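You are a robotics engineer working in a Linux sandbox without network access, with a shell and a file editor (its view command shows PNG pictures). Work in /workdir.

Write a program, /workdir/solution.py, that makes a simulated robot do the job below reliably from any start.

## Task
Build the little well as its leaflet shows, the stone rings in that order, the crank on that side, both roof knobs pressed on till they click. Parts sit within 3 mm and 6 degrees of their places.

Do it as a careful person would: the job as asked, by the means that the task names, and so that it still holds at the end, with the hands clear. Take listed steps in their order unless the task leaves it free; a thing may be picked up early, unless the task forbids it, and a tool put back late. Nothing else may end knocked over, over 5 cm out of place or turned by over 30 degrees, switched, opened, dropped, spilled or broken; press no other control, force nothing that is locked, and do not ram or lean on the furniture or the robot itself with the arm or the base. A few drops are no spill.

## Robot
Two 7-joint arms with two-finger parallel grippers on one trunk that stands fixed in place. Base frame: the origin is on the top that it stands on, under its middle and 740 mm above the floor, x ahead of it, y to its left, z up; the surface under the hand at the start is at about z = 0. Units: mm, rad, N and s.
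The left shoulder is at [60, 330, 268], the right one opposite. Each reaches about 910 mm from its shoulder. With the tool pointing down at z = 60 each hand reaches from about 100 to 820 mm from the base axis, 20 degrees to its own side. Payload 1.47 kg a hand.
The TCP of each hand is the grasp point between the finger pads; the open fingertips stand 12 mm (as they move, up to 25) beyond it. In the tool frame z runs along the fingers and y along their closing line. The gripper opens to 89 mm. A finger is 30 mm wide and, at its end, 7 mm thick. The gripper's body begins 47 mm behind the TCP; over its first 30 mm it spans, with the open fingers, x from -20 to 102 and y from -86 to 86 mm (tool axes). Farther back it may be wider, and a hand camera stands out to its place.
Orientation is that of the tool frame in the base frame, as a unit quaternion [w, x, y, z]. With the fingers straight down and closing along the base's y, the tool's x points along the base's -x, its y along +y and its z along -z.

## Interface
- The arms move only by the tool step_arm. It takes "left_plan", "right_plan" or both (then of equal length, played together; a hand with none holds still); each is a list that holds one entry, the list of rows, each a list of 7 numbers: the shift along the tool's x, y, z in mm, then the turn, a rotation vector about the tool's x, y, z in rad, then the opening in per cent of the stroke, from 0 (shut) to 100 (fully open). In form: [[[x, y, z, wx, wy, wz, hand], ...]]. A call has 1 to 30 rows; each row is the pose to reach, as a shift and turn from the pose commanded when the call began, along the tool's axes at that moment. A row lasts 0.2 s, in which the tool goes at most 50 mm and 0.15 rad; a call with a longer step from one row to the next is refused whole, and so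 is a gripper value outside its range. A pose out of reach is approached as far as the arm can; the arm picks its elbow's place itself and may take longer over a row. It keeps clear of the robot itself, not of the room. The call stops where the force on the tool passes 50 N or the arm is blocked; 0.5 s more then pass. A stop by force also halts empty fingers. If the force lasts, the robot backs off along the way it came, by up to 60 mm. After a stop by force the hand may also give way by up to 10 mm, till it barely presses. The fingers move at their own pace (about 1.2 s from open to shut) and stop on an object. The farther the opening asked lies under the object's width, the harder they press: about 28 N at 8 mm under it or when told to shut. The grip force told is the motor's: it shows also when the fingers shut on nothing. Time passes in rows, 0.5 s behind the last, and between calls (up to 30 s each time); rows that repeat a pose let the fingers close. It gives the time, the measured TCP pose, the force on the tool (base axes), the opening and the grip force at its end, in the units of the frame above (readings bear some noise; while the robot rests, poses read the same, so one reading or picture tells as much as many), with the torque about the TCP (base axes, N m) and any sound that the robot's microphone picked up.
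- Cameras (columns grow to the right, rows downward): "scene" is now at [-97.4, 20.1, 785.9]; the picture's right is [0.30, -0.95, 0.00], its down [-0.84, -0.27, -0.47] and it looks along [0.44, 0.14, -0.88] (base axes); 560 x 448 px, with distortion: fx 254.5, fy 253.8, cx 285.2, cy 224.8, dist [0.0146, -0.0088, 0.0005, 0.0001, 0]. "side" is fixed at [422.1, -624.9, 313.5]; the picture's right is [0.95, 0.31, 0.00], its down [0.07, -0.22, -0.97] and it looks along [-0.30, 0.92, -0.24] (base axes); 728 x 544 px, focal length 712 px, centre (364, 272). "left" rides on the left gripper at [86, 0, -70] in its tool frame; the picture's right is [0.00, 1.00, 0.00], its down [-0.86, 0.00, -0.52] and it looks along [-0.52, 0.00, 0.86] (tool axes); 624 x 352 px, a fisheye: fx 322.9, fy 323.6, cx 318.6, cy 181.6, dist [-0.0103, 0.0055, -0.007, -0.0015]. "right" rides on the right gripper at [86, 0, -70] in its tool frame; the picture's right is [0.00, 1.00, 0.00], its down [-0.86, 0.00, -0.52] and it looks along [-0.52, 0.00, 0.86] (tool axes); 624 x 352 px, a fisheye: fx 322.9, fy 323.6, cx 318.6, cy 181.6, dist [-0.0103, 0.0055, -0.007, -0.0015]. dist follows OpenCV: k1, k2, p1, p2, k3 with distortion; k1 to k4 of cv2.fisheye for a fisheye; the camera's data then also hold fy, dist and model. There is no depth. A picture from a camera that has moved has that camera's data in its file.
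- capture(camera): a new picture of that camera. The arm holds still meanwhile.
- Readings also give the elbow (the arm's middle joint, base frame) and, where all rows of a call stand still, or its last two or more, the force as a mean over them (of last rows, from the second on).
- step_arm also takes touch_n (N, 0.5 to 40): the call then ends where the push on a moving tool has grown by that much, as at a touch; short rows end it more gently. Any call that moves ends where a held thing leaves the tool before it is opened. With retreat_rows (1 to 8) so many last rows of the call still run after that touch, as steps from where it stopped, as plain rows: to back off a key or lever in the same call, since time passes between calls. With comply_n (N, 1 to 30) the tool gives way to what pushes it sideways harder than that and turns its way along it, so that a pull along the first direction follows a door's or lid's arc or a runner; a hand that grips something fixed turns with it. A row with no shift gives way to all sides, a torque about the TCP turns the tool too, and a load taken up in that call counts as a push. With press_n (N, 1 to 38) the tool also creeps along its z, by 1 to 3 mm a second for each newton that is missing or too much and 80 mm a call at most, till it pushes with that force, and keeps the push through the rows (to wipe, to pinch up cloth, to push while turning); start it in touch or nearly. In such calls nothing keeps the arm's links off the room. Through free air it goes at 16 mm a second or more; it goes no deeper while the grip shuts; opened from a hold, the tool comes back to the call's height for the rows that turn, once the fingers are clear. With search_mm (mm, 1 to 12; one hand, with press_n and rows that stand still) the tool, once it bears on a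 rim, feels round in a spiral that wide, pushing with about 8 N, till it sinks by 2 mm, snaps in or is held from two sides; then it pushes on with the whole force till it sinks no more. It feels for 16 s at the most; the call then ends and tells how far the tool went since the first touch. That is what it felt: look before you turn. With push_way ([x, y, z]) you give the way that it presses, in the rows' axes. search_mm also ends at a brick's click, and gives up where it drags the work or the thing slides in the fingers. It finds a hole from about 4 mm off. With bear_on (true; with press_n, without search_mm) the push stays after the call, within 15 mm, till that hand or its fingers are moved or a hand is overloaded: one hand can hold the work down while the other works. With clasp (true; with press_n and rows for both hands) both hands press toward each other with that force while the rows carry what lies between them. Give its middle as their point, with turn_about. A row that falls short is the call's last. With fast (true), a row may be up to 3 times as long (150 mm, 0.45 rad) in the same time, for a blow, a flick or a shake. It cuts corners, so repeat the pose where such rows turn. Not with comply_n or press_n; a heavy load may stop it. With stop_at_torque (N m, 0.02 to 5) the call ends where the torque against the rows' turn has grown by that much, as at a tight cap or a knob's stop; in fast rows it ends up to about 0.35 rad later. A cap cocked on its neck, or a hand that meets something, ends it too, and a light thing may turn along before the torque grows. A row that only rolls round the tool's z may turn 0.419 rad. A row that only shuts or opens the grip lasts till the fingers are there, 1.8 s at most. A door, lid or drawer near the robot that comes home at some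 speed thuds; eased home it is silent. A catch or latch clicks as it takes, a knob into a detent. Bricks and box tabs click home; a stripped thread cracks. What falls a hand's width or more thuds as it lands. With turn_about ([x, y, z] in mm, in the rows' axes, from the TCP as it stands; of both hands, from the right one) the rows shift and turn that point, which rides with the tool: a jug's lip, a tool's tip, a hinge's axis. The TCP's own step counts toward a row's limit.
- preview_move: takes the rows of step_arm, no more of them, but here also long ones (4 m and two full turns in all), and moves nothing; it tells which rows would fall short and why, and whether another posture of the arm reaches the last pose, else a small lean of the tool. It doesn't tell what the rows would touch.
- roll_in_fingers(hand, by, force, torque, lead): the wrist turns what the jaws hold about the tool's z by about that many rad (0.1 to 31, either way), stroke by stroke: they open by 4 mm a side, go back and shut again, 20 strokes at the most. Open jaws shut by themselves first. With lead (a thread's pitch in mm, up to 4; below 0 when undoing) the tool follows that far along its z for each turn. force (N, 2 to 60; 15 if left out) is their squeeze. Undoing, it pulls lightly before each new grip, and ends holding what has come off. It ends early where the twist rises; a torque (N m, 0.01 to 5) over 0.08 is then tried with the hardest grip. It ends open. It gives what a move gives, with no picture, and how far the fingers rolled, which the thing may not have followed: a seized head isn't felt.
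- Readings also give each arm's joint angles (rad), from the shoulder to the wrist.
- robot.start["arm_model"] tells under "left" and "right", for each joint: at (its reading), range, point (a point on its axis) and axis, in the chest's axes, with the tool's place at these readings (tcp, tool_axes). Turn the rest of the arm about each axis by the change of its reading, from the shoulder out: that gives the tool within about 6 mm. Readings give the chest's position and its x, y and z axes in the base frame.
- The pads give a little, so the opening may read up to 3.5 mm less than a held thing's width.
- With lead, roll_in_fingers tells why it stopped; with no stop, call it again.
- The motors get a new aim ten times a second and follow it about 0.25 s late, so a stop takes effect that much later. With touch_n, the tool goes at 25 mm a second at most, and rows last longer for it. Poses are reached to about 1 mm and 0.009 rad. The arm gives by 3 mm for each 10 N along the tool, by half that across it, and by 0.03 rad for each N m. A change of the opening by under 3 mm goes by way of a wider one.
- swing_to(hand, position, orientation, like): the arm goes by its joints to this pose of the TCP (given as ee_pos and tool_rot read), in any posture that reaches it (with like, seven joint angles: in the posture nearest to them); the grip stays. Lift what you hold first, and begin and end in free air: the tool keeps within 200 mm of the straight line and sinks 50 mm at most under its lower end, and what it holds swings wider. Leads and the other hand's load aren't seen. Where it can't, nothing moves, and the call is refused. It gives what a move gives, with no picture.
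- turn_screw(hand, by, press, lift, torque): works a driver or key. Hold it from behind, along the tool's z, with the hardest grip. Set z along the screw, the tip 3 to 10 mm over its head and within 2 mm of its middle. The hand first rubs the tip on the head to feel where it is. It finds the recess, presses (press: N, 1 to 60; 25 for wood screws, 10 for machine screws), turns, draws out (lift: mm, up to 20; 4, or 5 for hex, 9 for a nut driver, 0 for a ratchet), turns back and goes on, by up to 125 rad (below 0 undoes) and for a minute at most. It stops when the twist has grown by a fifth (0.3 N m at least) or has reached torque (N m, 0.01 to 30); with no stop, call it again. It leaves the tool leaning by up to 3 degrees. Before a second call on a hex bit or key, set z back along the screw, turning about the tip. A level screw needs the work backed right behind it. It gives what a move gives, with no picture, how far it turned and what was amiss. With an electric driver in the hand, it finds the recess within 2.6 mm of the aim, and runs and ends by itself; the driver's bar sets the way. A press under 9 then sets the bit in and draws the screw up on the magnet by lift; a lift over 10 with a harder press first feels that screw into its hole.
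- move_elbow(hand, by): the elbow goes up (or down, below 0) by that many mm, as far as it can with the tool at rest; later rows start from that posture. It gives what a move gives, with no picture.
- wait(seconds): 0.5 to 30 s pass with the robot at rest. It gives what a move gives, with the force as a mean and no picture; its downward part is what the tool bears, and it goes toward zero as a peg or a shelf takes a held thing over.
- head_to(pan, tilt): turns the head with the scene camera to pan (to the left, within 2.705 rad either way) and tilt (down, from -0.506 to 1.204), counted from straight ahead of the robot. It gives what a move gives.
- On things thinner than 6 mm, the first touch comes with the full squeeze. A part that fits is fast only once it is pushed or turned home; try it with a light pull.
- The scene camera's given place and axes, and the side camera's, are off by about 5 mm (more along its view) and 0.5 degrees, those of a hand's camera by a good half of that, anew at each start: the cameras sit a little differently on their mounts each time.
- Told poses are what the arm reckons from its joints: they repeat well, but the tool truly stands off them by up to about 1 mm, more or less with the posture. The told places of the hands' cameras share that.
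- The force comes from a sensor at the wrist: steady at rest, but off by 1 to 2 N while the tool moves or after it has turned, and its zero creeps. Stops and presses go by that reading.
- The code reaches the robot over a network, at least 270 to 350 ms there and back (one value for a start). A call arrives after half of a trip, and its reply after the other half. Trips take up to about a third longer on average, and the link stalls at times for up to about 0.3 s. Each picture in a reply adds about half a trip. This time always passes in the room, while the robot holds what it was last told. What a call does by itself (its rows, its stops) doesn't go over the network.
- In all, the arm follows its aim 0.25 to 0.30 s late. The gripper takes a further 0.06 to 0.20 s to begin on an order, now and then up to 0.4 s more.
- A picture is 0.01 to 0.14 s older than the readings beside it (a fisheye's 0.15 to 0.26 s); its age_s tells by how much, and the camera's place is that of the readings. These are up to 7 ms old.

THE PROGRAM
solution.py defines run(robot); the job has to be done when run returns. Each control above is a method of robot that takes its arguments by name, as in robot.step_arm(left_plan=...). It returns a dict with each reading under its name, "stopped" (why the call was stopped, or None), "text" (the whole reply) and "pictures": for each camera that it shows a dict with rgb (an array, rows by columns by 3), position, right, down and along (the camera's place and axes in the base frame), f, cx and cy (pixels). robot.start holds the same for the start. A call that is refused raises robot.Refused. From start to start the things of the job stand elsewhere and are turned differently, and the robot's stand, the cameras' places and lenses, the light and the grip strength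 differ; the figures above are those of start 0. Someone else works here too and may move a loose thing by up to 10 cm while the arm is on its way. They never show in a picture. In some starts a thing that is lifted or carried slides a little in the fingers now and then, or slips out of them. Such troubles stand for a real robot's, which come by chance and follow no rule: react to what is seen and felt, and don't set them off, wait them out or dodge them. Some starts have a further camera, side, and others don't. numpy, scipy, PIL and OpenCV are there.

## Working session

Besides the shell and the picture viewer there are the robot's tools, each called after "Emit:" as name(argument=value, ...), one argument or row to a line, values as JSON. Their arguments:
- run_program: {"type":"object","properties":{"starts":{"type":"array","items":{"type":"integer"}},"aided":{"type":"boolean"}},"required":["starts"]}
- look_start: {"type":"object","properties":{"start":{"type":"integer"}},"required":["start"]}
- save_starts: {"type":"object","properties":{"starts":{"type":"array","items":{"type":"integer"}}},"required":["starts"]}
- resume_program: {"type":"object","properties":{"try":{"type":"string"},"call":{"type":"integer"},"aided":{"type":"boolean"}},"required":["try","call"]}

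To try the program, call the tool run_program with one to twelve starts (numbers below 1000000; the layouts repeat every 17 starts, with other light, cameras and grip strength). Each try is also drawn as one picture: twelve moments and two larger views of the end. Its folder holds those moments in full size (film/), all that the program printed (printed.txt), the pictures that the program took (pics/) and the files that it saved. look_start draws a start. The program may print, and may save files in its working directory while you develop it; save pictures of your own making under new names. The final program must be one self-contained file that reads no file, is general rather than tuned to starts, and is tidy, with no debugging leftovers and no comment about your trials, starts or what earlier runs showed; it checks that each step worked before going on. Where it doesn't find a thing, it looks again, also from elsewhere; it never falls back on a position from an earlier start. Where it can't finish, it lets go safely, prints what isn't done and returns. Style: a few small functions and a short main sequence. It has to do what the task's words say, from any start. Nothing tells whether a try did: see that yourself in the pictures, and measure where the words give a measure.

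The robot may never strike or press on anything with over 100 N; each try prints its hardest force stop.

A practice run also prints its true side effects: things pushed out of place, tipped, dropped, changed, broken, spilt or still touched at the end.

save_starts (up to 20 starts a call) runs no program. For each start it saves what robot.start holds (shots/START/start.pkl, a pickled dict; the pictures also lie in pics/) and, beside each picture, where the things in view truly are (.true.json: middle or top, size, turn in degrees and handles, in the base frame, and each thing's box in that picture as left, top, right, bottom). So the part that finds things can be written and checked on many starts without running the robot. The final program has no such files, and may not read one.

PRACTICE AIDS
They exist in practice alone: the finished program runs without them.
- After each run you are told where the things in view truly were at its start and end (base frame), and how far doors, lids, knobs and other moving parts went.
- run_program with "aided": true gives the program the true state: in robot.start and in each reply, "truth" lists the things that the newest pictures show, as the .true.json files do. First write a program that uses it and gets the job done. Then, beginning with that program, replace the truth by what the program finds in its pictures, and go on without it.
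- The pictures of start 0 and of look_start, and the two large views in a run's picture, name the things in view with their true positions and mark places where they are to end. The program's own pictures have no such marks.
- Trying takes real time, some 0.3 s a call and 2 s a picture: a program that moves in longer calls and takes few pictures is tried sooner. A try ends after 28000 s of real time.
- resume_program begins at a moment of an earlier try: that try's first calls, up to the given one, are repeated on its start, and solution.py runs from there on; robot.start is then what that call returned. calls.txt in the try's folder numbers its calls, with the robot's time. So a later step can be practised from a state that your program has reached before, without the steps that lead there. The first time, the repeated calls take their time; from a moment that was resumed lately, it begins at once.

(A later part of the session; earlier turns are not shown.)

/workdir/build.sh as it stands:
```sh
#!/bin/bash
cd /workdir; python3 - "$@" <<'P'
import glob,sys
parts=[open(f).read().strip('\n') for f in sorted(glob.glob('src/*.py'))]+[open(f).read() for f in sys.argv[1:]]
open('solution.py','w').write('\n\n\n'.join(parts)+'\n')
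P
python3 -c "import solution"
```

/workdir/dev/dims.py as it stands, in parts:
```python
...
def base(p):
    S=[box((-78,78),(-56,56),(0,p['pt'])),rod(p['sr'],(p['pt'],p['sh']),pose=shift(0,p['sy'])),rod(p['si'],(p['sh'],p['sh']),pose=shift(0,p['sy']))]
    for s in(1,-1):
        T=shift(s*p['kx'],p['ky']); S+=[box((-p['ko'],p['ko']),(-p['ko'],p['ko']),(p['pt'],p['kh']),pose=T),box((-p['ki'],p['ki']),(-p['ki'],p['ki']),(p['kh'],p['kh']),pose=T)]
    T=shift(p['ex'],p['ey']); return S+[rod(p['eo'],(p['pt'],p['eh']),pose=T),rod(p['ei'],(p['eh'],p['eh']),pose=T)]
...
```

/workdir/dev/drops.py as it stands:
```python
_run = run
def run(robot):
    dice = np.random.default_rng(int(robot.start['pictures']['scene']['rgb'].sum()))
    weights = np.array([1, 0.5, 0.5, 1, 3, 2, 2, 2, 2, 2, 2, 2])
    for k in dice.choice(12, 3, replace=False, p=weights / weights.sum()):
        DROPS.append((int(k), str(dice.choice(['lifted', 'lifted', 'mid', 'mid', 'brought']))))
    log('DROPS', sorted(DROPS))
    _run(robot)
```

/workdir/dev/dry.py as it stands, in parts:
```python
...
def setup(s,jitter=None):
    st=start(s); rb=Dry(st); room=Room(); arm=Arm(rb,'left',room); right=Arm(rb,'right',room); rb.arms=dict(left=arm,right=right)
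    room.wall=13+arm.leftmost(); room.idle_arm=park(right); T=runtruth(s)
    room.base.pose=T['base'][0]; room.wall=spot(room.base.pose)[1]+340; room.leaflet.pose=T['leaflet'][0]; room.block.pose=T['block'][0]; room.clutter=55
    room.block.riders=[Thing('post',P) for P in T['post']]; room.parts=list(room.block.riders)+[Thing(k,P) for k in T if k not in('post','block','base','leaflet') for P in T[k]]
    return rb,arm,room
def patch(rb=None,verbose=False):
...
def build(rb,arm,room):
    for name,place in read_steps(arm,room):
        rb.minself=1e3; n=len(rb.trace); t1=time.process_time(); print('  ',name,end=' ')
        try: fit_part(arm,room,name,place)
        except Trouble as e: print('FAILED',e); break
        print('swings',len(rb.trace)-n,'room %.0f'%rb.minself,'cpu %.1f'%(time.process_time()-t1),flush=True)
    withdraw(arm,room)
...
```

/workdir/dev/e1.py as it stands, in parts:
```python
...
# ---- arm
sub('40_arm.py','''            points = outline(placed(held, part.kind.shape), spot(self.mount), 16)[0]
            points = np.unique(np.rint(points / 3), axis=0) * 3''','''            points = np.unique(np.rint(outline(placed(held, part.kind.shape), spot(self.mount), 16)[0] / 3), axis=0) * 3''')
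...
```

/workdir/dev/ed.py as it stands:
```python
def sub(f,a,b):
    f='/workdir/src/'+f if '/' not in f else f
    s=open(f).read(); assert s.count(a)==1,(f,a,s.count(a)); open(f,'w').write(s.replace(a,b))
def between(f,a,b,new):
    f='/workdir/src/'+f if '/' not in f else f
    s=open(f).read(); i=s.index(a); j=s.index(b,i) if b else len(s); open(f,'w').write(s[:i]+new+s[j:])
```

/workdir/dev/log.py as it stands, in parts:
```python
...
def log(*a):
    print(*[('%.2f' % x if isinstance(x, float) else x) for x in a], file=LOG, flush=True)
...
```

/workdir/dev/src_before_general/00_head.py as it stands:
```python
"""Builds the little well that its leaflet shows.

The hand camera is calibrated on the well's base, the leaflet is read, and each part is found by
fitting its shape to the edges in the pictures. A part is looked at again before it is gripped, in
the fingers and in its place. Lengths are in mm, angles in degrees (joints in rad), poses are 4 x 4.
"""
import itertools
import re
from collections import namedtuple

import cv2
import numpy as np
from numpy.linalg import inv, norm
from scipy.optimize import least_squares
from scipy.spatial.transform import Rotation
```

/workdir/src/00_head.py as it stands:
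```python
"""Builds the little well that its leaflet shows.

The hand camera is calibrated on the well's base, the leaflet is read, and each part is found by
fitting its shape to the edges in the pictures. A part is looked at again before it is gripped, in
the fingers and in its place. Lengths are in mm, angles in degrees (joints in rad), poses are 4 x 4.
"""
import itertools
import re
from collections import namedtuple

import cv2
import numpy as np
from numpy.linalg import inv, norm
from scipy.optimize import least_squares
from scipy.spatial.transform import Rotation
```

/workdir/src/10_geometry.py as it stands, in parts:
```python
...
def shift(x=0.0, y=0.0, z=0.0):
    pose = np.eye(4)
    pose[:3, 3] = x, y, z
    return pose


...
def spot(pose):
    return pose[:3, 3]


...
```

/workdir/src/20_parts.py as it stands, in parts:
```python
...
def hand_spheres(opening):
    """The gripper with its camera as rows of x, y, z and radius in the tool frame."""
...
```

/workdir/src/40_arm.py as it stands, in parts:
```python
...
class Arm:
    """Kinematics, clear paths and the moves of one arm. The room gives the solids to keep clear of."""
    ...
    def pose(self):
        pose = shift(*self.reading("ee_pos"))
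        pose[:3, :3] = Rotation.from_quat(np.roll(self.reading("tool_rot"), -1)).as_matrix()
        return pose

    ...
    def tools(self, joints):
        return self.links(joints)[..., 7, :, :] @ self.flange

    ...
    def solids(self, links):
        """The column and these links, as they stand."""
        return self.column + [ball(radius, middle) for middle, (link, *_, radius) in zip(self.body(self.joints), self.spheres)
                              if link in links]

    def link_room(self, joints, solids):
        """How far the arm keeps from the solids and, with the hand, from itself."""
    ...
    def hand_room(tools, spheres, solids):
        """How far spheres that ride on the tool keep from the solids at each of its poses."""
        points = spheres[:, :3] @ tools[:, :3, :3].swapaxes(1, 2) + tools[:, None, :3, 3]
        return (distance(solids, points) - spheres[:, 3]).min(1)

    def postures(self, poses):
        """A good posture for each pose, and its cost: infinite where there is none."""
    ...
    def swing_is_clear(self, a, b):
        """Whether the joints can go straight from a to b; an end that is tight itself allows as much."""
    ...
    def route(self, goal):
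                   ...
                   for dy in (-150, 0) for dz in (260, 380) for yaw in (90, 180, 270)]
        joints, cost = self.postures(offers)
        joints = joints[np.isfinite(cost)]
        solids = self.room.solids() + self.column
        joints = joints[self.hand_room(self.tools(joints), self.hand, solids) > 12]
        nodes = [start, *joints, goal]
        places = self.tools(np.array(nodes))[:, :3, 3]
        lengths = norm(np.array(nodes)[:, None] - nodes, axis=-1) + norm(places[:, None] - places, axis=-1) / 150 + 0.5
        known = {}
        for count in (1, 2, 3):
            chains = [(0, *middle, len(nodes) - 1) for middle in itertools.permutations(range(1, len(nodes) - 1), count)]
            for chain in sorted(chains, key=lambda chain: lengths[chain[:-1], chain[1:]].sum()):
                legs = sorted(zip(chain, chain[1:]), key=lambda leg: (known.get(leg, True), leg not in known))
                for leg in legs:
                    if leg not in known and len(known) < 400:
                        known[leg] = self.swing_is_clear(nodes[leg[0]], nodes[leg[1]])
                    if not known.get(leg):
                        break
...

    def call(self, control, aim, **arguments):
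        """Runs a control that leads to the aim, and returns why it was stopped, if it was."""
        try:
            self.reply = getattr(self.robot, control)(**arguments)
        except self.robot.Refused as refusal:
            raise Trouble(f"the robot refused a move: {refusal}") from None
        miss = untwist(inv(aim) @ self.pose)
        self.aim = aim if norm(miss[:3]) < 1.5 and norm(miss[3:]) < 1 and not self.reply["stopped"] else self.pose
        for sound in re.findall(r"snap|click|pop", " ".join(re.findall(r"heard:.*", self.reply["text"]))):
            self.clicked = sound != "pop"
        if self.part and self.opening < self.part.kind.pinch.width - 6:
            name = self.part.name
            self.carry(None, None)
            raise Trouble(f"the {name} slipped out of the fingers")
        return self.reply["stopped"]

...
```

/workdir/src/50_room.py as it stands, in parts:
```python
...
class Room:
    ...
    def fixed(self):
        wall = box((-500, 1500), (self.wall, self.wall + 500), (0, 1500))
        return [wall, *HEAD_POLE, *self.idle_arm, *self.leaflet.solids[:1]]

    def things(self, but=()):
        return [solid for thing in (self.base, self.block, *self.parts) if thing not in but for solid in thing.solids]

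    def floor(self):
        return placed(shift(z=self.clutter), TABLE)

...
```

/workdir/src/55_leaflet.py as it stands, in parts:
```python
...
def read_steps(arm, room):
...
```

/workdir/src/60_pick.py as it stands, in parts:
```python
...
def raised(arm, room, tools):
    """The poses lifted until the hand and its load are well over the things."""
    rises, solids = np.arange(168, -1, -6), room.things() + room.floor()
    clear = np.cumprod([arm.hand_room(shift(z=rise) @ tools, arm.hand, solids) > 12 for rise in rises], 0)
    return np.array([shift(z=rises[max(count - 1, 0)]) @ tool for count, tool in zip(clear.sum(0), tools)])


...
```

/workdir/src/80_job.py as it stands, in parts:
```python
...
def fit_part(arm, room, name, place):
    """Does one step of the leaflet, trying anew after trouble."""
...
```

```bash
cd /workdir/dev && export OMP_NUM_THREADS=1 OPENBLAS_NUM_THREADS=1
cat > x1.py <<'EOF'
from dry import *
import cProfile,pstats
patch(); rb,arm,room=setup(0); steps=read_steps(arm,room)
for k in (4,): fit_part(arm,room,*steps[k])
p=cProfile.Profile(); p.enable(); fit_part(arm,room,*steps[5]); p.disable(); pstats.Stats(p).sort_stats('cumtime').print_stats(18)
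EOF
python3 x1.py 2>&1 | tail -30 | cut -c1-150 & (timeout 560 python3 dry.py 2 5 13 14 16 > o1.txt 2>&1); wait; cat o1.txt
```

```text
[pail lean 16 c 14] [post lean 8 c 7]          931910 function calls (931859 primitive calls) in 4.229 seconds

   Ordered by: cumulative time
   List reduced from 304 to 18 due to restriction <18>

   ncalls  tottime  percall  cumtime  percall filename:lineno(function)
        1    0.000    0.000    4.230    4.230 /workdir/solution.py:1555(fit_part)
     1002    0.446    0.000    3.199    0.003 /workdir/solution.py:98(distance)
      660    0.014    0.000    2.656    0.004 /workdir/solution.py:692(hand_room)
        1    0.000    0.000    2.433    2.433 /workdir/solution.py:1304(pick)
    85384    2.030    0.000    2.030    0.000 {method 'reduce' of 'numpy.ufunc' objects}
        7    0.001    0.000    1.887    0.270 /workdir/solution.py:1179(awkwardness)
        3    0.000    0.000    1.882    0.627 /workdir/solution.py:1194(hold_options)
        2    0.000    0.000    1.854    0.927 /workdir/solution.py:1245(go_over)
        2    0.000    0.000    1.703    0.852 /workdir/solution.py:796(travel)
        2    0.001    0.001    1.646    0.823 /workdir/solution.py:739(route)
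       74    0.002    0.000    1.444    0.020 /workdir/solution.py:730(swing_is_clear)
        1    0.000    0.000    1.209    1.209 /workdir/solution.py:1207(choose)
       35    0.001    0.000    1.105    0.032 /workdir/solution.py:1162(clearance)
       18    0.004    0.000    1.093    0.061 /workdir/solution.py:698(postures)
       27    0.000    0.000    1.042    0.039 /workdir/solution.py:1168(tightness)
    29337    0.010    0.000    1.025    0.000 {method 'max' of 'numpy.ndarray' objects}


== layout 2
   grey ring [grey ring lean 0 c 6] swings 3 room 34 cpu 6.3
   cream ring [cream ring lean 32 c 94] swings 4 room 17 cpu 4.0
   grey ring [grey ring lean 0 c 3] swings 2 room 26 cpu 5.3
   red ring [red ring lean 0 c 4] swings 4 room 33 cpu 5.3
   pail [pail lean 8 c 12] swings 3 room 28 cpu 2.1
   post [post lean 8 c 17] swings 4 room 51 cpu 14.8
   post [post lean 0 c 5] swings 3 room 29 cpu 2.1
   windlass [windlass lean 0 c 2] swings 4 room 45 cpu 1.7
   beam [beam lean 0 c 3] swings 4 room 26 cpu 2.1
   roof [roof lean 0 c 3] swings 4 room 27 cpu 1.9
   knob [knob lean 8 c 7] swings 2 room 60 cpu 6.6
   knob [knob lean 32 c 36] swings 4 room 61 cpu 4.3
== layout 5
   grey ring [grey ring lean 0 c 3] swings 2 room 39 cpu 6.2
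   cream ring [post lean 8 c 57] [set down post [246. 420.] tilt 0] [cream ring lean 32 c 78] swings 7 room 20 cpu 7.0
   grey ring [grey ring lean 0 c 2] swings 4 room 31 cpu 4.6
   red ring [red ring lean 0 c 2] swings 3 room 32 cpu 4.9
   pail [pail lean 8 c 11] swings 3 room 43 cpu 2.1
   post [post lean 16 c 11] swings 4 room 39 cpu 14.9
   post [post lean 0 c 5] swings 3 room 29 cpu 2.1
   windlass [windlass lean 0 c 2] swings 4 room 22 cpu 1.7
   beam [beam lean 0 c 5] swings 4 room 27 cpu 2.0
   roof [roof lean 8 c 8] swings 4 room 30 cpu 2.3
   knob [knob lean 8 c 6] swings 4 room 72 cpu 7.4
   knob [knob lean 8 c 6] swings 4 room 50 cpu 4.7
== layout 13
   grey ring [grey ring lean 0 c 5] swings 3 room 36 cpu 5.5
   cream ring [cream ring lean 16 c 33] swings 3 room 30 cpu 4.1
   grey ring [post lean 16 c 60] [set down post [246. 420.] tilt 0] [post lean 0 c 54] [set down post [246. -40.] tilt 0] [grey ring lean 32 c 61] swings 12 room 28 cpu 10.2
   red ring [red ring lean 0 c 2] swings 3 room 57 cpu 4.9
   pail [pail lean 8 c 10] swings 4 room 43 cpu 2.3
   post [post lean 16 c 11] swings 4 room 39 cpu 21.8
   post [post lean 0 c 2] swings 4 room 72 cpu 3.4
   windlass [windlass lean 0 c 2] swings 4 room 31 cpu 2.0
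   beam [beam lean 0 c 3] swings 4 room 26 cpu 2.3
   roof [roof lean 0 c 2] swings 4 room 27 cpu 2.0
   knob [knob lean 8 c 7] swings 2 room 60 cpu 7.1
   knob [knob lean 16 c 23] swings 4 room 45 cpu 4.8
== layout 14
   grey ring [grey ring lean 0 c 5] swings 2 room 31 cpu 5.7
   cream ring [cream ring lean 32 c 71] swings 4 room 25 cpu 3.9
   grey ring [grey ring lean 0 c 3] swings 4 room 39 cpu 4.4
   red ring [red ring lean 0 c 2] swings 3 room 39 cpu 5.1
   pail [pail lean 8 c 16] swings 3 room 34 cpu 2.3
   post [post lean 0 c 5] swings 4 room 33 cpu 3.3
   post [post lean 16 c 12] swings 4 room 23 cpu 2.3
   windlass [windlass lean 0 c 2] swings 4 room 40 cpu 1.8
   beam [beam lean 0 c 4] swings 4 room 30 cpu 2.2
   roof [roof lean 0 c 2] swings 4 room 30 cpu 2.0
   knob [knob lean 8 c 7] swings 4 room 98 cpu 7.6
   knob [knob lean 8 c 7] swings 4 room 107 cpu 4.9
== layout 16
   grey ring [grey ring lean 0 c 4] swings 2 room 33 cpu 5.5
   cream ring [cream ring lean 0 c 2] swings 3 room 32 cpu 4.9
   grey ring [grey ring lean 0 c 4] swings 4 room 31 cpu 4.2
   red ring [red ring lean 16 c 19] swings 3 room 21 cpu 4.0
   pail [pail lean 8 c 16] Trying anew: found no clear way
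[set down pail [236. -90.] tilt 0] [pail lean 16 c 12] swings 4 room 30 cpu 6.1
   post [post lean 32 c 72] [set down post [236. -90.] tilt 0] [post lean 0 c 4] swings 7 room 26 cpu 48.9
   post [post lean 8 c 10] swings 4 room 33 cpu 2.4
   windlass [windlass lean 0 c 3] swings 4 room 29 cpu 1.8
   beam [beam lean 0 c 4] swings 4 room 32 cpu 2.1
   roof [roof lean 0 c 3] swings 4 room 22 cpu 1.8
   knob [knob lean 8 c 6] swings 4 room 54 cpu 6.4
   knob [knob lean 32 c 36] swings 4 room 61 cpu 4.1
```

```bash
cd /workdir/dev && export OMP_NUM_THREADS=1 OPENBLAS_NUM_THREADS=1 && cat > x1.py <<'EOF'
from dry import *
patch(verbose=True); rb,arm,room=setup(int(sys.argv[1])); steps=read_steps(arm,room)
for k in range(4): 
    p=[t for t in room.loose if t.name==steps[k][0]][0]; p.pose=room.base.pose@steps[k][1].pose; room.base.riders.append(p)
_route=Arm.route; _follow=Arm.follow; _go=S.go_over
def route(s,goal):
    t=time.process_time(); r=_route(s,goal); print('        route',None if r is None else len(r),'%.1f'%(time.process_time()-t),'from',s.joints,'to',goal, 'linkroom',s.link_room(np.array([s.joints,goal]),room.fixed()),'handroom',s.hand_room(s.tools(np.array([s.joints,goal])),s.hand,room.solids()+s.column)); return r
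def follow(s,j,p,margin=10):
    r=_follow(s,j,p,margin)
    if not r and margin==10: print('        no follow',j)
    return r
def go(arm,room,tools,costs):
    print('       go_over',np.sort(costs)[:6]); return _go(arm,room,tools,costs)
Arm.route=route; Arm.follow=follow; S.go_over=go
for k in (4,5): fit_part(arm,room,*steps[k])
EOF
python3 x1.py 16 2>&1 | cut -c1-220 > o1.txt & python3 x1.py 0 2>&1 | cut -c1-220 > o2.txt; wait; cat o1.txt o2.txt
```

```text
      offer pail 14.28 pail 0.01
       go_over [14.26 15.02 16.31 16.34 16.63 16.65]
        route 2 0.2 from [ 0.44 -0.35 -0.27  2.28 -0.1   1.2  -2.92] to [ 1.07  0.77 -0.25  1.36 -0.08  1.17 -1.02] linkroom [ 3.7  86.06] handroom [121.13  15.48]
      hold pail cost 14.26 ready True lean 16.00 [ 0.76  0.   38.16]
       go_over [19.61   inf]
        route 1 0.0 from [ 1.07  0.74 -0.25  1.34 -0.08  1.22 -1.03] to [ 0.3  -0.8   0.7   2.93  0.32  1.12 -0.97] linkroom [76.56 46.36] handroom [14.01 16.01]
      offer post 7.17 post 0.27
      offer post 3.31 post 0.16
       go_over [ 3.21  3.84  6.68  6.85  9.42 11.36]
        route None 2.2 from [ 0.28 -0.77  0.74  2.94  0.34  1.07 -0.96] to [-0.14 -0.83  0.35  2.9   0.29  1.06 -0.6 ] linkroom [48.26 82.21] handroom [17.03 12.05]
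        route None 2.2 from [ 0.28 -0.77  0.74  2.94  0.34  1.07 -0.96] to [-0.16 -0.7   0.39  2.8   0.21  1.14 -0.53] linkroom [48.26 84.61] handroom [17.03 12.06]
        route None 4.1 from [ 0.28 -0.77  0.74  2.94  0.34  1.07 -0.96] to [-0.14 -0.83  0.35  2.9   0.29  1.06  2.54] linkroom [48.26 46.23] handroom [17.03 12.05]
        route None 4.0 from [ 0.28 -0.77  0.74  2.94  0.34  1.07 -0.96] to [-0.39 -0.78  0.61  2.79  0.37  1.19  2.46] linkroom [48.26 58.76] handroom [17.03 12.06]
        route None 2.7 from [ 0.28 -0.77  0.74  2.94  0.34  1.07 -0.96] to [-0.09 -0.65  0.08  2.81  0.31  1.15  0.84] linkroom [48.26 50.82] handroom [17.03 12.15]
        route None 2.6 from [ 0.28 -0.77  0.74  2.94  0.34  1.07 -0.96] to [-0.23 -0.76  0.32  2.85  0.38  1.13 -2.31] linkroom [48.26 87.64] handroom [17.03 12.06]
        route None 2.6 from [ 0.28 -0.77  0.74  2.94  0.34  1.07 -0.96] to [-0.21 -0.26  0.51  2.5  -0.03  1.41 -0.29] linkroom [48.26 72.72] handroom [17.03 12.05]
        route None 3.7 from [ 0.28 -0.77  0.74  2.94  0.34  1.07 -0.96] to [-0.23 -0.76  0.32  2.85  0.38  1.13  0.83] linkroom [48.26 87.64] handroom [17.03 12.06]
        route None 3.6 from [ 0.28 -0.77  0.74  2.94  0.34  1.07 -0.96] to [-0.42 -0.56  0.31  2.74  0.49  1.28  0.61] linkroom [48.26 78.64] handroom [17.03 12.05]
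        route None 3.9 from [ 0.28 -0.77  0.74  2.94  0.34  1.07 -0.96] to [-0.42 -0.56  0.31  2.74  0.49  1.28 -2.53] linkroom [48.26 78.67] handroom [17.03 12.05]
        route None 4.1 from [ 0.28 -0.77  0.74  2.94  0.34  1.07 -0.96] to [-0.23 -0.96  0.57  2.93  0.38  1.06  0.96] linkroom [48.26 62.23] handroom [17.03 12.06]
        route None 2.6 from [ 0.28 -0.77  0.74  2.94  0.34  1.07 -0.96] to [ 0.18 -0.92  0.56  3.   -0.15  0.98 -1.51] linkroom [48.26 43.19] handroom [17.03 12.05]
        route 2 0.5 from [ 0.28 -0.77  0.74  2.94  0.34  1.07 -0.96] to [ 0.11 -0.14  0.23  2.45 -0.1   1.38 -0.19] linkroom [48.26 53.94] handroom [17.03 12.07]
      hold post cost 71.81 ready False lean 32.00 [-21.43   0.    71.75]
       go_over [5.92 6.05 6.07 6.72 6.73 7.48]
        route 2 0.2 from [ 0.1  -0.14  0.23  2.45 -0.1   1.38 -0.19] to [0.69 0.34 0.26 1.9  0.38 1.28 0.77] linkroom [ 53.98 132.55] handroom [12.6 13.6]
      set down post [236. -90.   0.] tilt 0.00 5.92
      offer post 10.51 post 0.01
      offer post 3.61 post 0.02
       go_over [3.58 3.64 4.52 6.84 7.09 7.53]
        route 2 0.2 from [0.68 0.29 0.26 1.86 0.38 1.37 0.8 ] to [ 0.97 -0.    0.2   2.16  0.    0.98  1.17] linkroom [128.93 107.64] handroom [13.05 14.37]
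      hold post cost 3.64 ready True lean 0.00 [ -0.     0.   116.92]
       go_over [3.33]
        route 1 0.0 from [ 0.97 -0.    0.2   2.16  0.    0.98  1.17] to [ 0.2  -0.66  0.61  2.63  0.4   1.11  2.09] linkroom [107.64  58.28] handroom [14.92 16.92]
      offer pail 14.42 pail 0.12
       go_over [14.32 14.37 15.1  15.6  16.22 16.42]
        route 2 0.2 from [ 0.26 -0.59 -0.08  2.3  -0.04  1.43 -2.95] to [ 1.17 -0.07 -0.06  2.57  0.4   0.75 -2.13] linkroom [ 3.93 97.18] handroom [116.08  15.48]
      hold pail cost 14.37 ready True lean 16.00 [ 0.76 -0.   38.16]
       go_over [18.57   inf]
        route 2 0.3 from [ 1.17 -0.13 -0.07  2.56  0.36  0.82 -2.09] to [ 0.3  -0.8   0.7   2.93  0.32  1.12  2.17] linkroom [87.48 46.01] handroom [14.01 16.01]
      offer post 16.49 post 0.35
      offer post 5.27 post 0.16
       go_over [ 5.18  7.27 11.17 16.25 19.7  19.97]
        route None 3.6 from [ 0.28 -0.77  0.74  2.94  0.34  1.07  2.18] to [-0.22 -0.88  0.34  2.9   0.27  1.25 -0.16] linkroom [48.37 78.18] handroom [17.03 12.06]
        route None 3.3 from [ 0.28 -0.77  0.74  2.94  0.34  1.07  2.18] to [-0.34 -1.12  0.49  2.99  0.46  1.26 -0.29] linkroom [48.37 56.73] handroom [17.03 12.05]
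        route None 3.2 from [ 0.28 -0.77  0.74  2.94  0.34  1.07  2.18] to [-0.28 -0.71  0.38  2.79  0.24  1.32 -0.15] linkroom [48.37 87.82] handroom [17.03 12.15]
        route None 3.1 from [ 0.28 -0.77  0.74  2.94  0.34  1.07  2.18] to [-0.07 -0.51  0.17  2.7   0.09  1.37 -0.01] linkroom [48.37 52.63] handroom [17.03 12.05]
        route None 2.3 from [ 0.28 -0.77  0.74  2.94  0.34  1.07  2.18] to [ 0.12 -0.81  0.55  2.89 -0.12  1.23  2.06] linkroom [48.37 47.73] handroom [17.03 12.05]
        route None 3.3 from [ 0.28 -0.77  0.74  2.94  0.34  1.07  2.18] to [-0.37 -0.39  0.45  2.6   0.15  1.46 -0.09] linkroom [48.37 83.81] handroom [17.03 12.05]
        route 2 1.8 from [ 0.28 -0.77  0.74  2.94  0.34  1.07  2.18] to [-0.39 -0.28  0.47  2.55  0.13  1.41 -0.06] linkroom [48.37 73.58] handroom [17.03 12.07]
      hold post cost 23.32 ready True lean 32.00 [-21.43   0.   115.75]
       go_over [10.06]
        route 2 0.3 from [-0.38 -0.36  0.45  2.48  0.13  1.55 -0.08] to [-0.14 -1.05  0.56  2.92  1.09  1.3   1.38] linkroom [80.92 65.43] handroom [12.4 15.4]
```

```bash
cd /workdir/dev && export OMP_NUM_THREADS=1 OPENBLAS_NUM_THREADS=1 && python3 - <<'EOF'
from ed import *
between('40_arm.py','''        known = {}
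        for count in (1, 2, 3):''','''    def call(''','''        clear, last = set(), len(nodes) - 1
        for _ in range(400):
            onward, chain = dijkstra(lengths, indices=last, return_predecessors=True)[1], [0]
            if onward[0] < 0:
                break
            while chain[-1] != last:
                chain.append(onward[chain[-1]])
            legs = list(zip(chain, chain[1:]))
            for a, b in legs[-1:] + legs[:-1]:
                if (a, b) not in clear and not self.swing_is_clear(nodes[a], nodes[b]):
                    lengths[a, b] = lengths[b, a] = np.inf
                    break
                clear.add((a, b))
            else:
                return [nodes[k] for k in chain[1:]]
        return None

''')
sub('00_head.py','from scipy.optimize import least_squares\n','from scipy.optimize import least_squares\nfrom scipy.sparse.csgraph import dijkstra\n')
EOF
cd .. && ./build.sh dev/log.py && cd dev; python3 x1.py 16 2>&1 | cut -c1-220 > o1.txt & python3 x1.py 0 2>&1 | cut -c1-220 > o2.txt; wait; cat o1.txt o2.txt
```

```text
      offer pail 14.28 pail 0.01
       go_over [14.26 15.02 16.31 16.34 16.63 16.65]
        route 2 0.2 from [ 0.44 -0.35 -0.27  2.28 -0.1   1.2  -2.92] to [ 1.07  0.77 -0.25  1.36 -0.08  1.17 -1.02] linkroom [ 3.7  86.06] handroom [121.13  15.48]
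      hold pail cost 14.26 ready True lean 16.00 [ 0.76  0.   38.16]
       go_over [19.61   inf]
        route 1 0.0 from [ 1.07  0.74 -0.25  1.34 -0.08  1.22 -1.03] to [ 0.3  -0.8   0.7   2.93  0.32  1.12 -0.97] linkroom [76.56 46.36] handroom [14.01 16.01]
      offer post 7.17 post 0.27
      offer post 3.31 post 0.16
       go_over [ 3.21  3.84  6.68  6.85  9.42 11.36]
        route None 0.8 from [ 0.28 -0.77  0.74  2.94  0.34  1.07 -0.96] to [-0.14 -0.83  0.35  2.9   0.29  1.06 -0.6 ] linkroom [48.26 82.21] handroom [17.03 12.05]
        route None 0.8 from [ 0.28 -0.77  0.74  2.94  0.34  1.07 -0.96] to [-0.16 -0.7   0.39  2.8   0.21  1.14 -0.53] linkroom [48.26 84.61] handroom [17.03 12.06]
        route None 1.7 from [ 0.28 -0.77  0.74  2.94  0.34  1.07 -0.96] to [-0.14 -0.83  0.35  2.9   0.29  1.06  2.54] linkroom [48.26 46.23] handroom [17.03 12.05]
        route None 1.7 from [ 0.28 -0.77  0.74  2.94  0.34  1.07 -0.96] to [-0.39 -0.78  0.61  2.79  0.37  1.19  2.46] linkroom [48.26 58.76] handroom [17.03 12.06]
        route None 1.1 from [ 0.28 -0.77  0.74  2.94  0.34  1.07 -0.96] to [-0.09 -0.65  0.08  2.81  0.31  1.15  0.84] linkroom [48.26 50.82] handroom [17.03 12.15]
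        route None 1.1 from [ 0.28 -0.77  0.74  2.94  0.34  1.07 -0.96] to [-0.23 -0.76  0.32  2.85  0.38  1.13 -2.31] linkroom [48.26 87.64] handroom [17.03 12.06]
        route None 0.8 from [ 0.28 -0.77  0.74  2.94  0.34  1.07 -0.96] to [-0.21 -0.26  0.51  2.5  -0.03  1.41 -0.29] linkroom [48.26 72.72] handroom [17.03 12.05]
        route None 1.1 from [ 0.28 -0.77  0.74  2.94  0.34  1.07 -0.96] to [-0.23 -0.76  0.32  2.85  0.38  1.13  0.83] linkroom [48.26 87.64] handroom [17.03 12.06]
        route None 1.0 from [ 0.28 -0.77  0.74  2.94  0.34  1.07 -0.96] to [-0.42 -0.56  0.31  2.74  0.49  1.28  0.61] linkroom [48.26 78.64] handroom [17.03 12.05]
        route None 1.2 from [ 0.28 -0.77  0.74  2.94  0.34  1.07 -0.96] to [-0.42 -0.56  0.31  2.74  0.49  1.28 -2.53] linkroom [48.26 78.67] handroom [17.03 12.05]
        route None 1.1 from [ 0.28 -0.77  0.74  2.94  0.34  1.07 -0.96] to [-0.23 -0.96  0.57  2.93  0.38  1.06  0.96] linkroom [48.26 62.23] handroom [17.03 12.06]
        route None 0.9 from [ 0.28 -0.77  0.74  2.94  0.34  1.07 -0.96] to [ 0.18 -0.92  0.56  3.   -0.15  0.98 -1.51] linkroom [48.26 43.19] handroom [17.03 12.05]
        route 2 0.3 from [ 0.28 -0.77  0.74  2.94  0.34  1.07 -0.96] to [ 0.11 -0.14  0.23  2.45 -0.1   1.38 -0.19] linkroom [48.26 53.94] handroom [17.03 12.07]
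      hold post cost 71.81 ready False lean 32.00 [-21.43   0.    71.75]
       go_over [5.92 6.05 6.07 6.72 6.73 7.48]
        route 2 0.2 from [ 0.1  -0.14  0.23  2.45 -0.1   1.38 -0.19] to [0.69 0.34 0.26 1.9  0.38 1.28 0.77] linkroom [ 53.98 132.55] handroom [12.6 13.6]
      set down post [236. -90.   0.] tilt 0.00 5.92
      offer post 10.51 post 0.01
      offer post 3.61 post 0.02
       go_over [3.58 3.64 4.52 6.84 7.09 7.53]
        route 2 0.2 from [0.68 0.29 0.26 1.86 0.38 1.37 0.8 ] to [ 0.97 -0.    0.2   2.16  0.    0.98  1.17] linkroom [128.93 107.64] handroom [13.05 14.37]
      hold post cost 3.64 ready True lean 0.00 [ -0.     0.   116.92]
       go_over [3.33]
        route 1 0.0 from [ 0.97 -0.    0.2   2.16  0.    0.98  1.17] to [ 0.2  -0.66  0.61  2.63  0.4   1.11  2.09] linkroom [107.64  58.28] handroom [14.92 16.92]
      offer pail 14.42 pail 0.12
       go_over [14.32 14.37 15.1  15.6  16.22 16.42]
        route 2 0.2 from [ 0.26 -0.59 -0.08  2.3  -0.04  1.43 -2.95] to [ 1.17 -0.07 -0.06  2.57  0.4   0.75 -2.13] linkroom [ 3.93 97.18] handroom [116.08  15.48]
      hold pail cost 14.37 ready True lean 16.00 [ 0.76 -0.   38.16]
       go_over [18.57   inf]
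        route 2 0.4 from [ 1.17 -0.13 -0.07  2.56  0.36  0.82 -2.09] to [ 0.3  -0.8   0.7   2.93  0.32  1.12  2.17] linkroom [87.48 46.01] handroom [14.01 16.01]
      offer post 16.49 post 0.35
      offer post 5.27 post 0.16
       go_over [ 5.18  7.27 11.17 16.25 19.7  19.97]
        route None 1.2 from [ 0.28 -0.77  0.74  2.94  0.34  1.07  2.18] to [-0.22 -0.88  0.34  2.9   0.27  1.25 -0.16] linkroom [48.37 78.18] handroom [17.03 12.06]
        route None 1.3 from [ 0.28 -0.77  0.74  2.94  0.34  1.07  2.18] to [-0.34 -1.12  0.49  2.99  0.46  1.26 -0.29] linkroom [48.37 56.73] handroom [17.03 12.05]
        route None 1.2 from [ 0.28 -0.77  0.74  2.94  0.34  1.07  2.18] to [-0.28 -0.71  0.38  2.79  0.24  1.32 -0.15] linkroom [48.37 87.82] handroom [17.03 12.15]
        route None 1.2 from [ 0.28 -0.77  0.74  2.94  0.34  1.07  2.18] to [-0.07 -0.51  0.17  2.7   0.09  1.37 -0.01] linkroom [48.37 52.63] handroom [17.03 12.05]
        route None 0.8 from [ 0.28 -0.77  0.74  2.94  0.34  1.07  2.18] to [ 0.12 -0.81  0.55  2.89 -0.12  1.23  2.06] linkroom [48.37 47.73] handroom [17.03 12.05]
        route None 1.2 from [ 0.28 -0.77  0.74  2.94  0.34  1.07  2.18] to [-0.37 -0.39  0.45  2.6   0.15  1.46 -0.09] linkroom [48.37 83.81] handroom [17.03 12.05]
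        route 2 1.1 from [ 0.28 -0.77  0.74  2.94  0.34  1.07  2.18] to [-0.39 -0.28  0.47  2.55  0.13  1.41 -0.06] linkroom [48.37 73.58] handroom [17.03 12.07]
      hold post cost 23.32 ready True lean 32.00 [-21.43   0.   115.75]
       go_over [10.06]
        route 2 0.3 from [-0.38 -0.36  0.45  2.48  0.13  1.55 -0.08] to [-0.14 -1.05  0.56  2.92  1.09  1.3   1.38] linkroom [80.92 65.43] handroom [12.4 15.4]
```

```bash
cd /workdir/dev && export OMP_NUM_THREADS=1 OPENBLAS_NUM_THREADS=1 && python3 - <<'EOF'
from ed import *
sub('60_pick.py','''    rises, solids = np.arange(168, -1, -6), room.things() + room.floor()
    clear = np.cumprod([arm.hand_room(shift(z=rise) @ tools, arm.hand, solids) > 12 for rise in rises], 0)''','''    rises, solids, hand = np.arange(168, -1, -6), room.things() + room.floor(), np.vstack([arm.hand, hand_spheres(0)])
    clear = np.cumprod([arm.hand_room(shift(z=rise) @ tools, hand, solids) > 12 for rise in rises], 0)''')
EOF
cd .. && ./build.sh dev/log.py && cd dev; cat > dryall.sh <<'EOF'
cd /workdir/dev; export OMP_NUM_THREADS=1 OPENBLAS_NUM_THREADS=1; (python3 dry.py 0 2 4 6 8 10 12 14 16 > o1.txt 2>&1 &  python3 dry.py 1 3 5 7 9 11 13 15 > o2.txt 2>&1; wait); cat o1.txt o2.txt | awk '/layout|FAIL|Trying|limit|Error|File|set down|Could/ || / c [3-9][0-9]\]| c 1[0-9][0-9]/ || ($(NF-2)<22) || ($(NF-4)>5) || ($NF>9)' | uniq
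EOF
bash dryall.sh
```

```text
== layout 0
   cream ring [cream ring lean 32 c 64] swings 4 room 40 cpu 4.5
   grey ring [grey ring lean 24 c 45] swings 3 room 31 cpu 4.3
== layout 2
   cream ring [cream ring lean 32 c 94] swings 4 room 17 cpu 3.9
   knob [knob lean 32 c 36] swings 4 room 87 cpu 4.1
== layout 4
   cream ring [cream ring lean 24 c 54] swings 3 room 39 cpu 4.0
== layout 6
== layout 8
== layout 10
== layout 12
   grey ring [post lean 0 c 56] [set down post [266. -20.] tilt 0] [grey ring lean 32 c 69] swings 7 room 17 cpu 6.4
== layout 14
   cream ring [cream ring lean 32 c 71] swings 4 room 25 cpu 3.8
== layout 16
   red ring [red ring lean 16 c 19] swings 2 room 21 cpu 4.4
   pail [pail lean 8 c 16] Trying anew: found no clear way
[set down pail [236. -90.] tilt 0] [pail lean 16 c 12] swings 4 room 30 cpu 6.8
   knob [knob lean 32 c 36] swings 4 room 61 cpu 4.4
== layout 1
   cream ring [cream ring lean 32 c 75] swings 3 room 21 cpu 4.0
== layout 3
   beam [beam lean 32 c 33] swings 4 room 26 cpu 2.5
== layout 5
   cream ring [post lean 0 c 54] [set down post [266. -40.] tilt 0] [cream ring lean 32 c 78] swings 7 room 20 cpu 7.0
== layout 7
   cream ring [cream ring lean 16 c 30] swings 3 room 36 cpu 4.4
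== layout 9
== layout 11
   cream ring [cream ring lean 16 c 34] swings 3 room 42 cpu 4.7
   red ring [red ring lean 0 c 21] swings 7 room 23 cpu 12.4
== layout 13
   cream ring [cream ring lean 16 c 33] swings 2 room 30 cpu 4.2
   grey ring [post lean 8 c 58] [set down post [246. 420.] tilt 0] [post lean 0 c 53] [set down post [246. -40.] tilt 0] [grey ring lean 32 c 61] swings 11 room 28 cpu 10.3
== layout 15
   knob [knob lean 32 c 52] swings 4 room 19 cpu 4.4
```

```bash
cd /workdir/dev && export OMP_NUM_THREADS=1 OPENBLAS_NUM_THREADS=1 && cat > x2.py <<'EOF'
from dry import *
patch(); rb,arm,room=setup(int(sys.argv[1])); steps=read_steps(arm,room); K=int(sys.argv[2])
for k in range(K): fit_part(arm,room,*steps[k])
patch(verbose=True); print()
_route=Arm.route; _follow=Arm.follow; _go=S.go_over; _travel=Arm.travel
def route(s,goal):
    t=time.process_time(); r=_route(s,goal); print('        route',None if r is None else len(r),'%.1f'%(time.process_time()-t),'from',s.joints,'to',goal, 'linkroom',s.link_room(np.array([s.joints,goal]),room.fixed()),'handroom',s.hand_room(s.tools(np.array([s.joints,goal])),s.hand,room.solids()+s.column)); return r
def follow(s,j,p,margin=10):
    r=_follow(s,j,p,margin)
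    if not r and margin==10: print('        no follow',j,spot(p[0]),spot(p[-1]))
    return r
def go(arm,room,tools,costs):
    print('       go_over',np.sort(costs)[:6]); return _go(arm,room,tools,costs)
def travel(s,poses,costs=0,then=None):
    print('       travel',s.hand_room(np.array(poses),s.hand,room.solids()+s.column)[:6],s.postures(poses)[1][:6],[spot(p) for p in poses[:2]]); return _travel(s,poses,costs,then)
Arm.route=route; Arm.follow=follow; S.go_over=go; Arm.travel=travel
fit_part(arm,room,*steps[K])
EOF
python3 x2.py 16 4 2>&1 | cut -c1-220 > o1.txt & python3 x2.py 11 3 2>&1 | cut -c1-220 > o2.txt; wait; cat o1.txt o2.txt
```

```text
[grey ring lean 0 c 4] [cream ring lean 0 c 2] [grey ring lean 0 c 4] [red ring lean 16 c 19] 
      offer pail 15.15 pail 0.01
       go_over [15.12 15.66 15.99 16.36 16.85 16.92]
       travel [21.69 21.89 21.89 21.69 21.69 21.89] [7.82 6.9  5.66 8.9  6.03 6.86] [array([ 482.27, -117.29,   98.16]), array([ 482.34, -117.12,   96.83])]
        route 1 0.0 from [ 0.31 -0.34  0.47  2.7   0.16  1.04 -0.15] to [ 0.43  0.63  0.43  1.63 -0.16  0.87 -1.06] linkroom [64.27 77.16] handroom [24.48 21.89]
      hold pail cost 15.99 ready True lean 8.00 [-0.94  0.   36.83]
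       go_over [23.58   inf]
       travel [16.1] [20.12] [array([203.8 , 195.84, 110.83])]
        no follow [[ 0.21 -0.99  0.75  2.99  0.55  1.15  1.95]] [203.8  195.84  95.83] [203.8  195.84  50.83]
Trying anew: found no clear way
       go_over [4.94 4.94 4.98 5.01 5.26 5.57]
       travel [13.6 13.6 13.6 13.6 13.6 13.6] [3.69 3.71 3.81 3.85 4.36 4.71] [array([235.18, -89.53, 108.33]), array([235.06, -90.  , 108.33])]
        route 1 0.0 from [ 0.42  0.62  0.44  1.62 -0.15  0.9  -1.06] to [ 0.66  0.22  0.5   2.15 -0.03  0.91 -2.49] linkroom [ 82.69 116.14] handroom [14.1 13.6]
      set down pail [236.  -90.   -0.5] tilt 0.00 4.94
      offer pail 12.15 pail 0.03
       go_over [12.13 12.15 12.54 12.7  12.88 12.89]
       travel [15.57 15.57 15.57 15.58 15.58 15.58] [2.8  0.97 2.88 1.8  2.14 0.26] [array([235.34, -89.62,  98.16]), array([235.34, -89.62,  98.16])]
        route 1 0.0 from [ 0.66  0.24  0.5   2.16 -0.04  0.88 -2.48] to [ 0.64  0.33  0.5   2.04  0.    1.04 -2.53] linkroom [119.35 100.6 ] handroom [15.08 15.57]
      hold pail cost 12.15 ready True lean 16.00 [-0.76  0.   38.16]
       go_over [16.72   inf]
       travel [16.84] [11.96] [array([203.8 , 195.66, 112.16])]
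        route 1 0.1 from [ 0.63  0.31  0.51  2.03  0.01  1.07 -2.54] to [ 0.3  -0.8   0.7   2.93  0.32  1.12  2.17] linkroom [96.9  46.33] handroom [14.84 16.84]
[grey ring lean 0 c 4] [cream ring lean 16 c 34] [grey ring lean 0 c 2] 
      offer red ring 13.10 red ring 0.02
       go_over [13.06 19.42 21.44 24.67 28.34 28.43]
       travel [22.28 22.28 17.96 22.28 22.28  8.42] [27.76 32.14 18.8  18.94 22.73 33.44] [array([38.  , 93.  , 95.31]), array([38.  , 93.  , 95.31])]
        route 5 7.7 from [ 0.36 -0.5   0.17  2.91  0.12  0.73 -0.1 ] to [ 2.33 -0.82 -0.8   2.97 -0.7   0.94 -2.21] linkroom [71.5  35.94] handroom [25.01 17.96]
      hold red ring cost 21.44 ready True lean 0.00 [-0.    0.   23.31]
       go_over [14.43 14.47 14.51 14.59 14.67 14.75]
       travel [13.04 13.04 13.04 13.04 13.04 13.04] [8.81 8.86 8.97 9.13 9.29 9.45] [array([294.2 , 200.  ,  97.31]), array([294.2 , 200.  ,  97.31])]
        route 2 0.4 from [ 2.33 -0.82 -0.81  2.97 -0.71  0.95 -2.2 ] to [ 0.51 -0.49  0.    2.91  0.    0.72 -2.11] linkroom [36.16 51.77] handroom [14.31 13.04]
```

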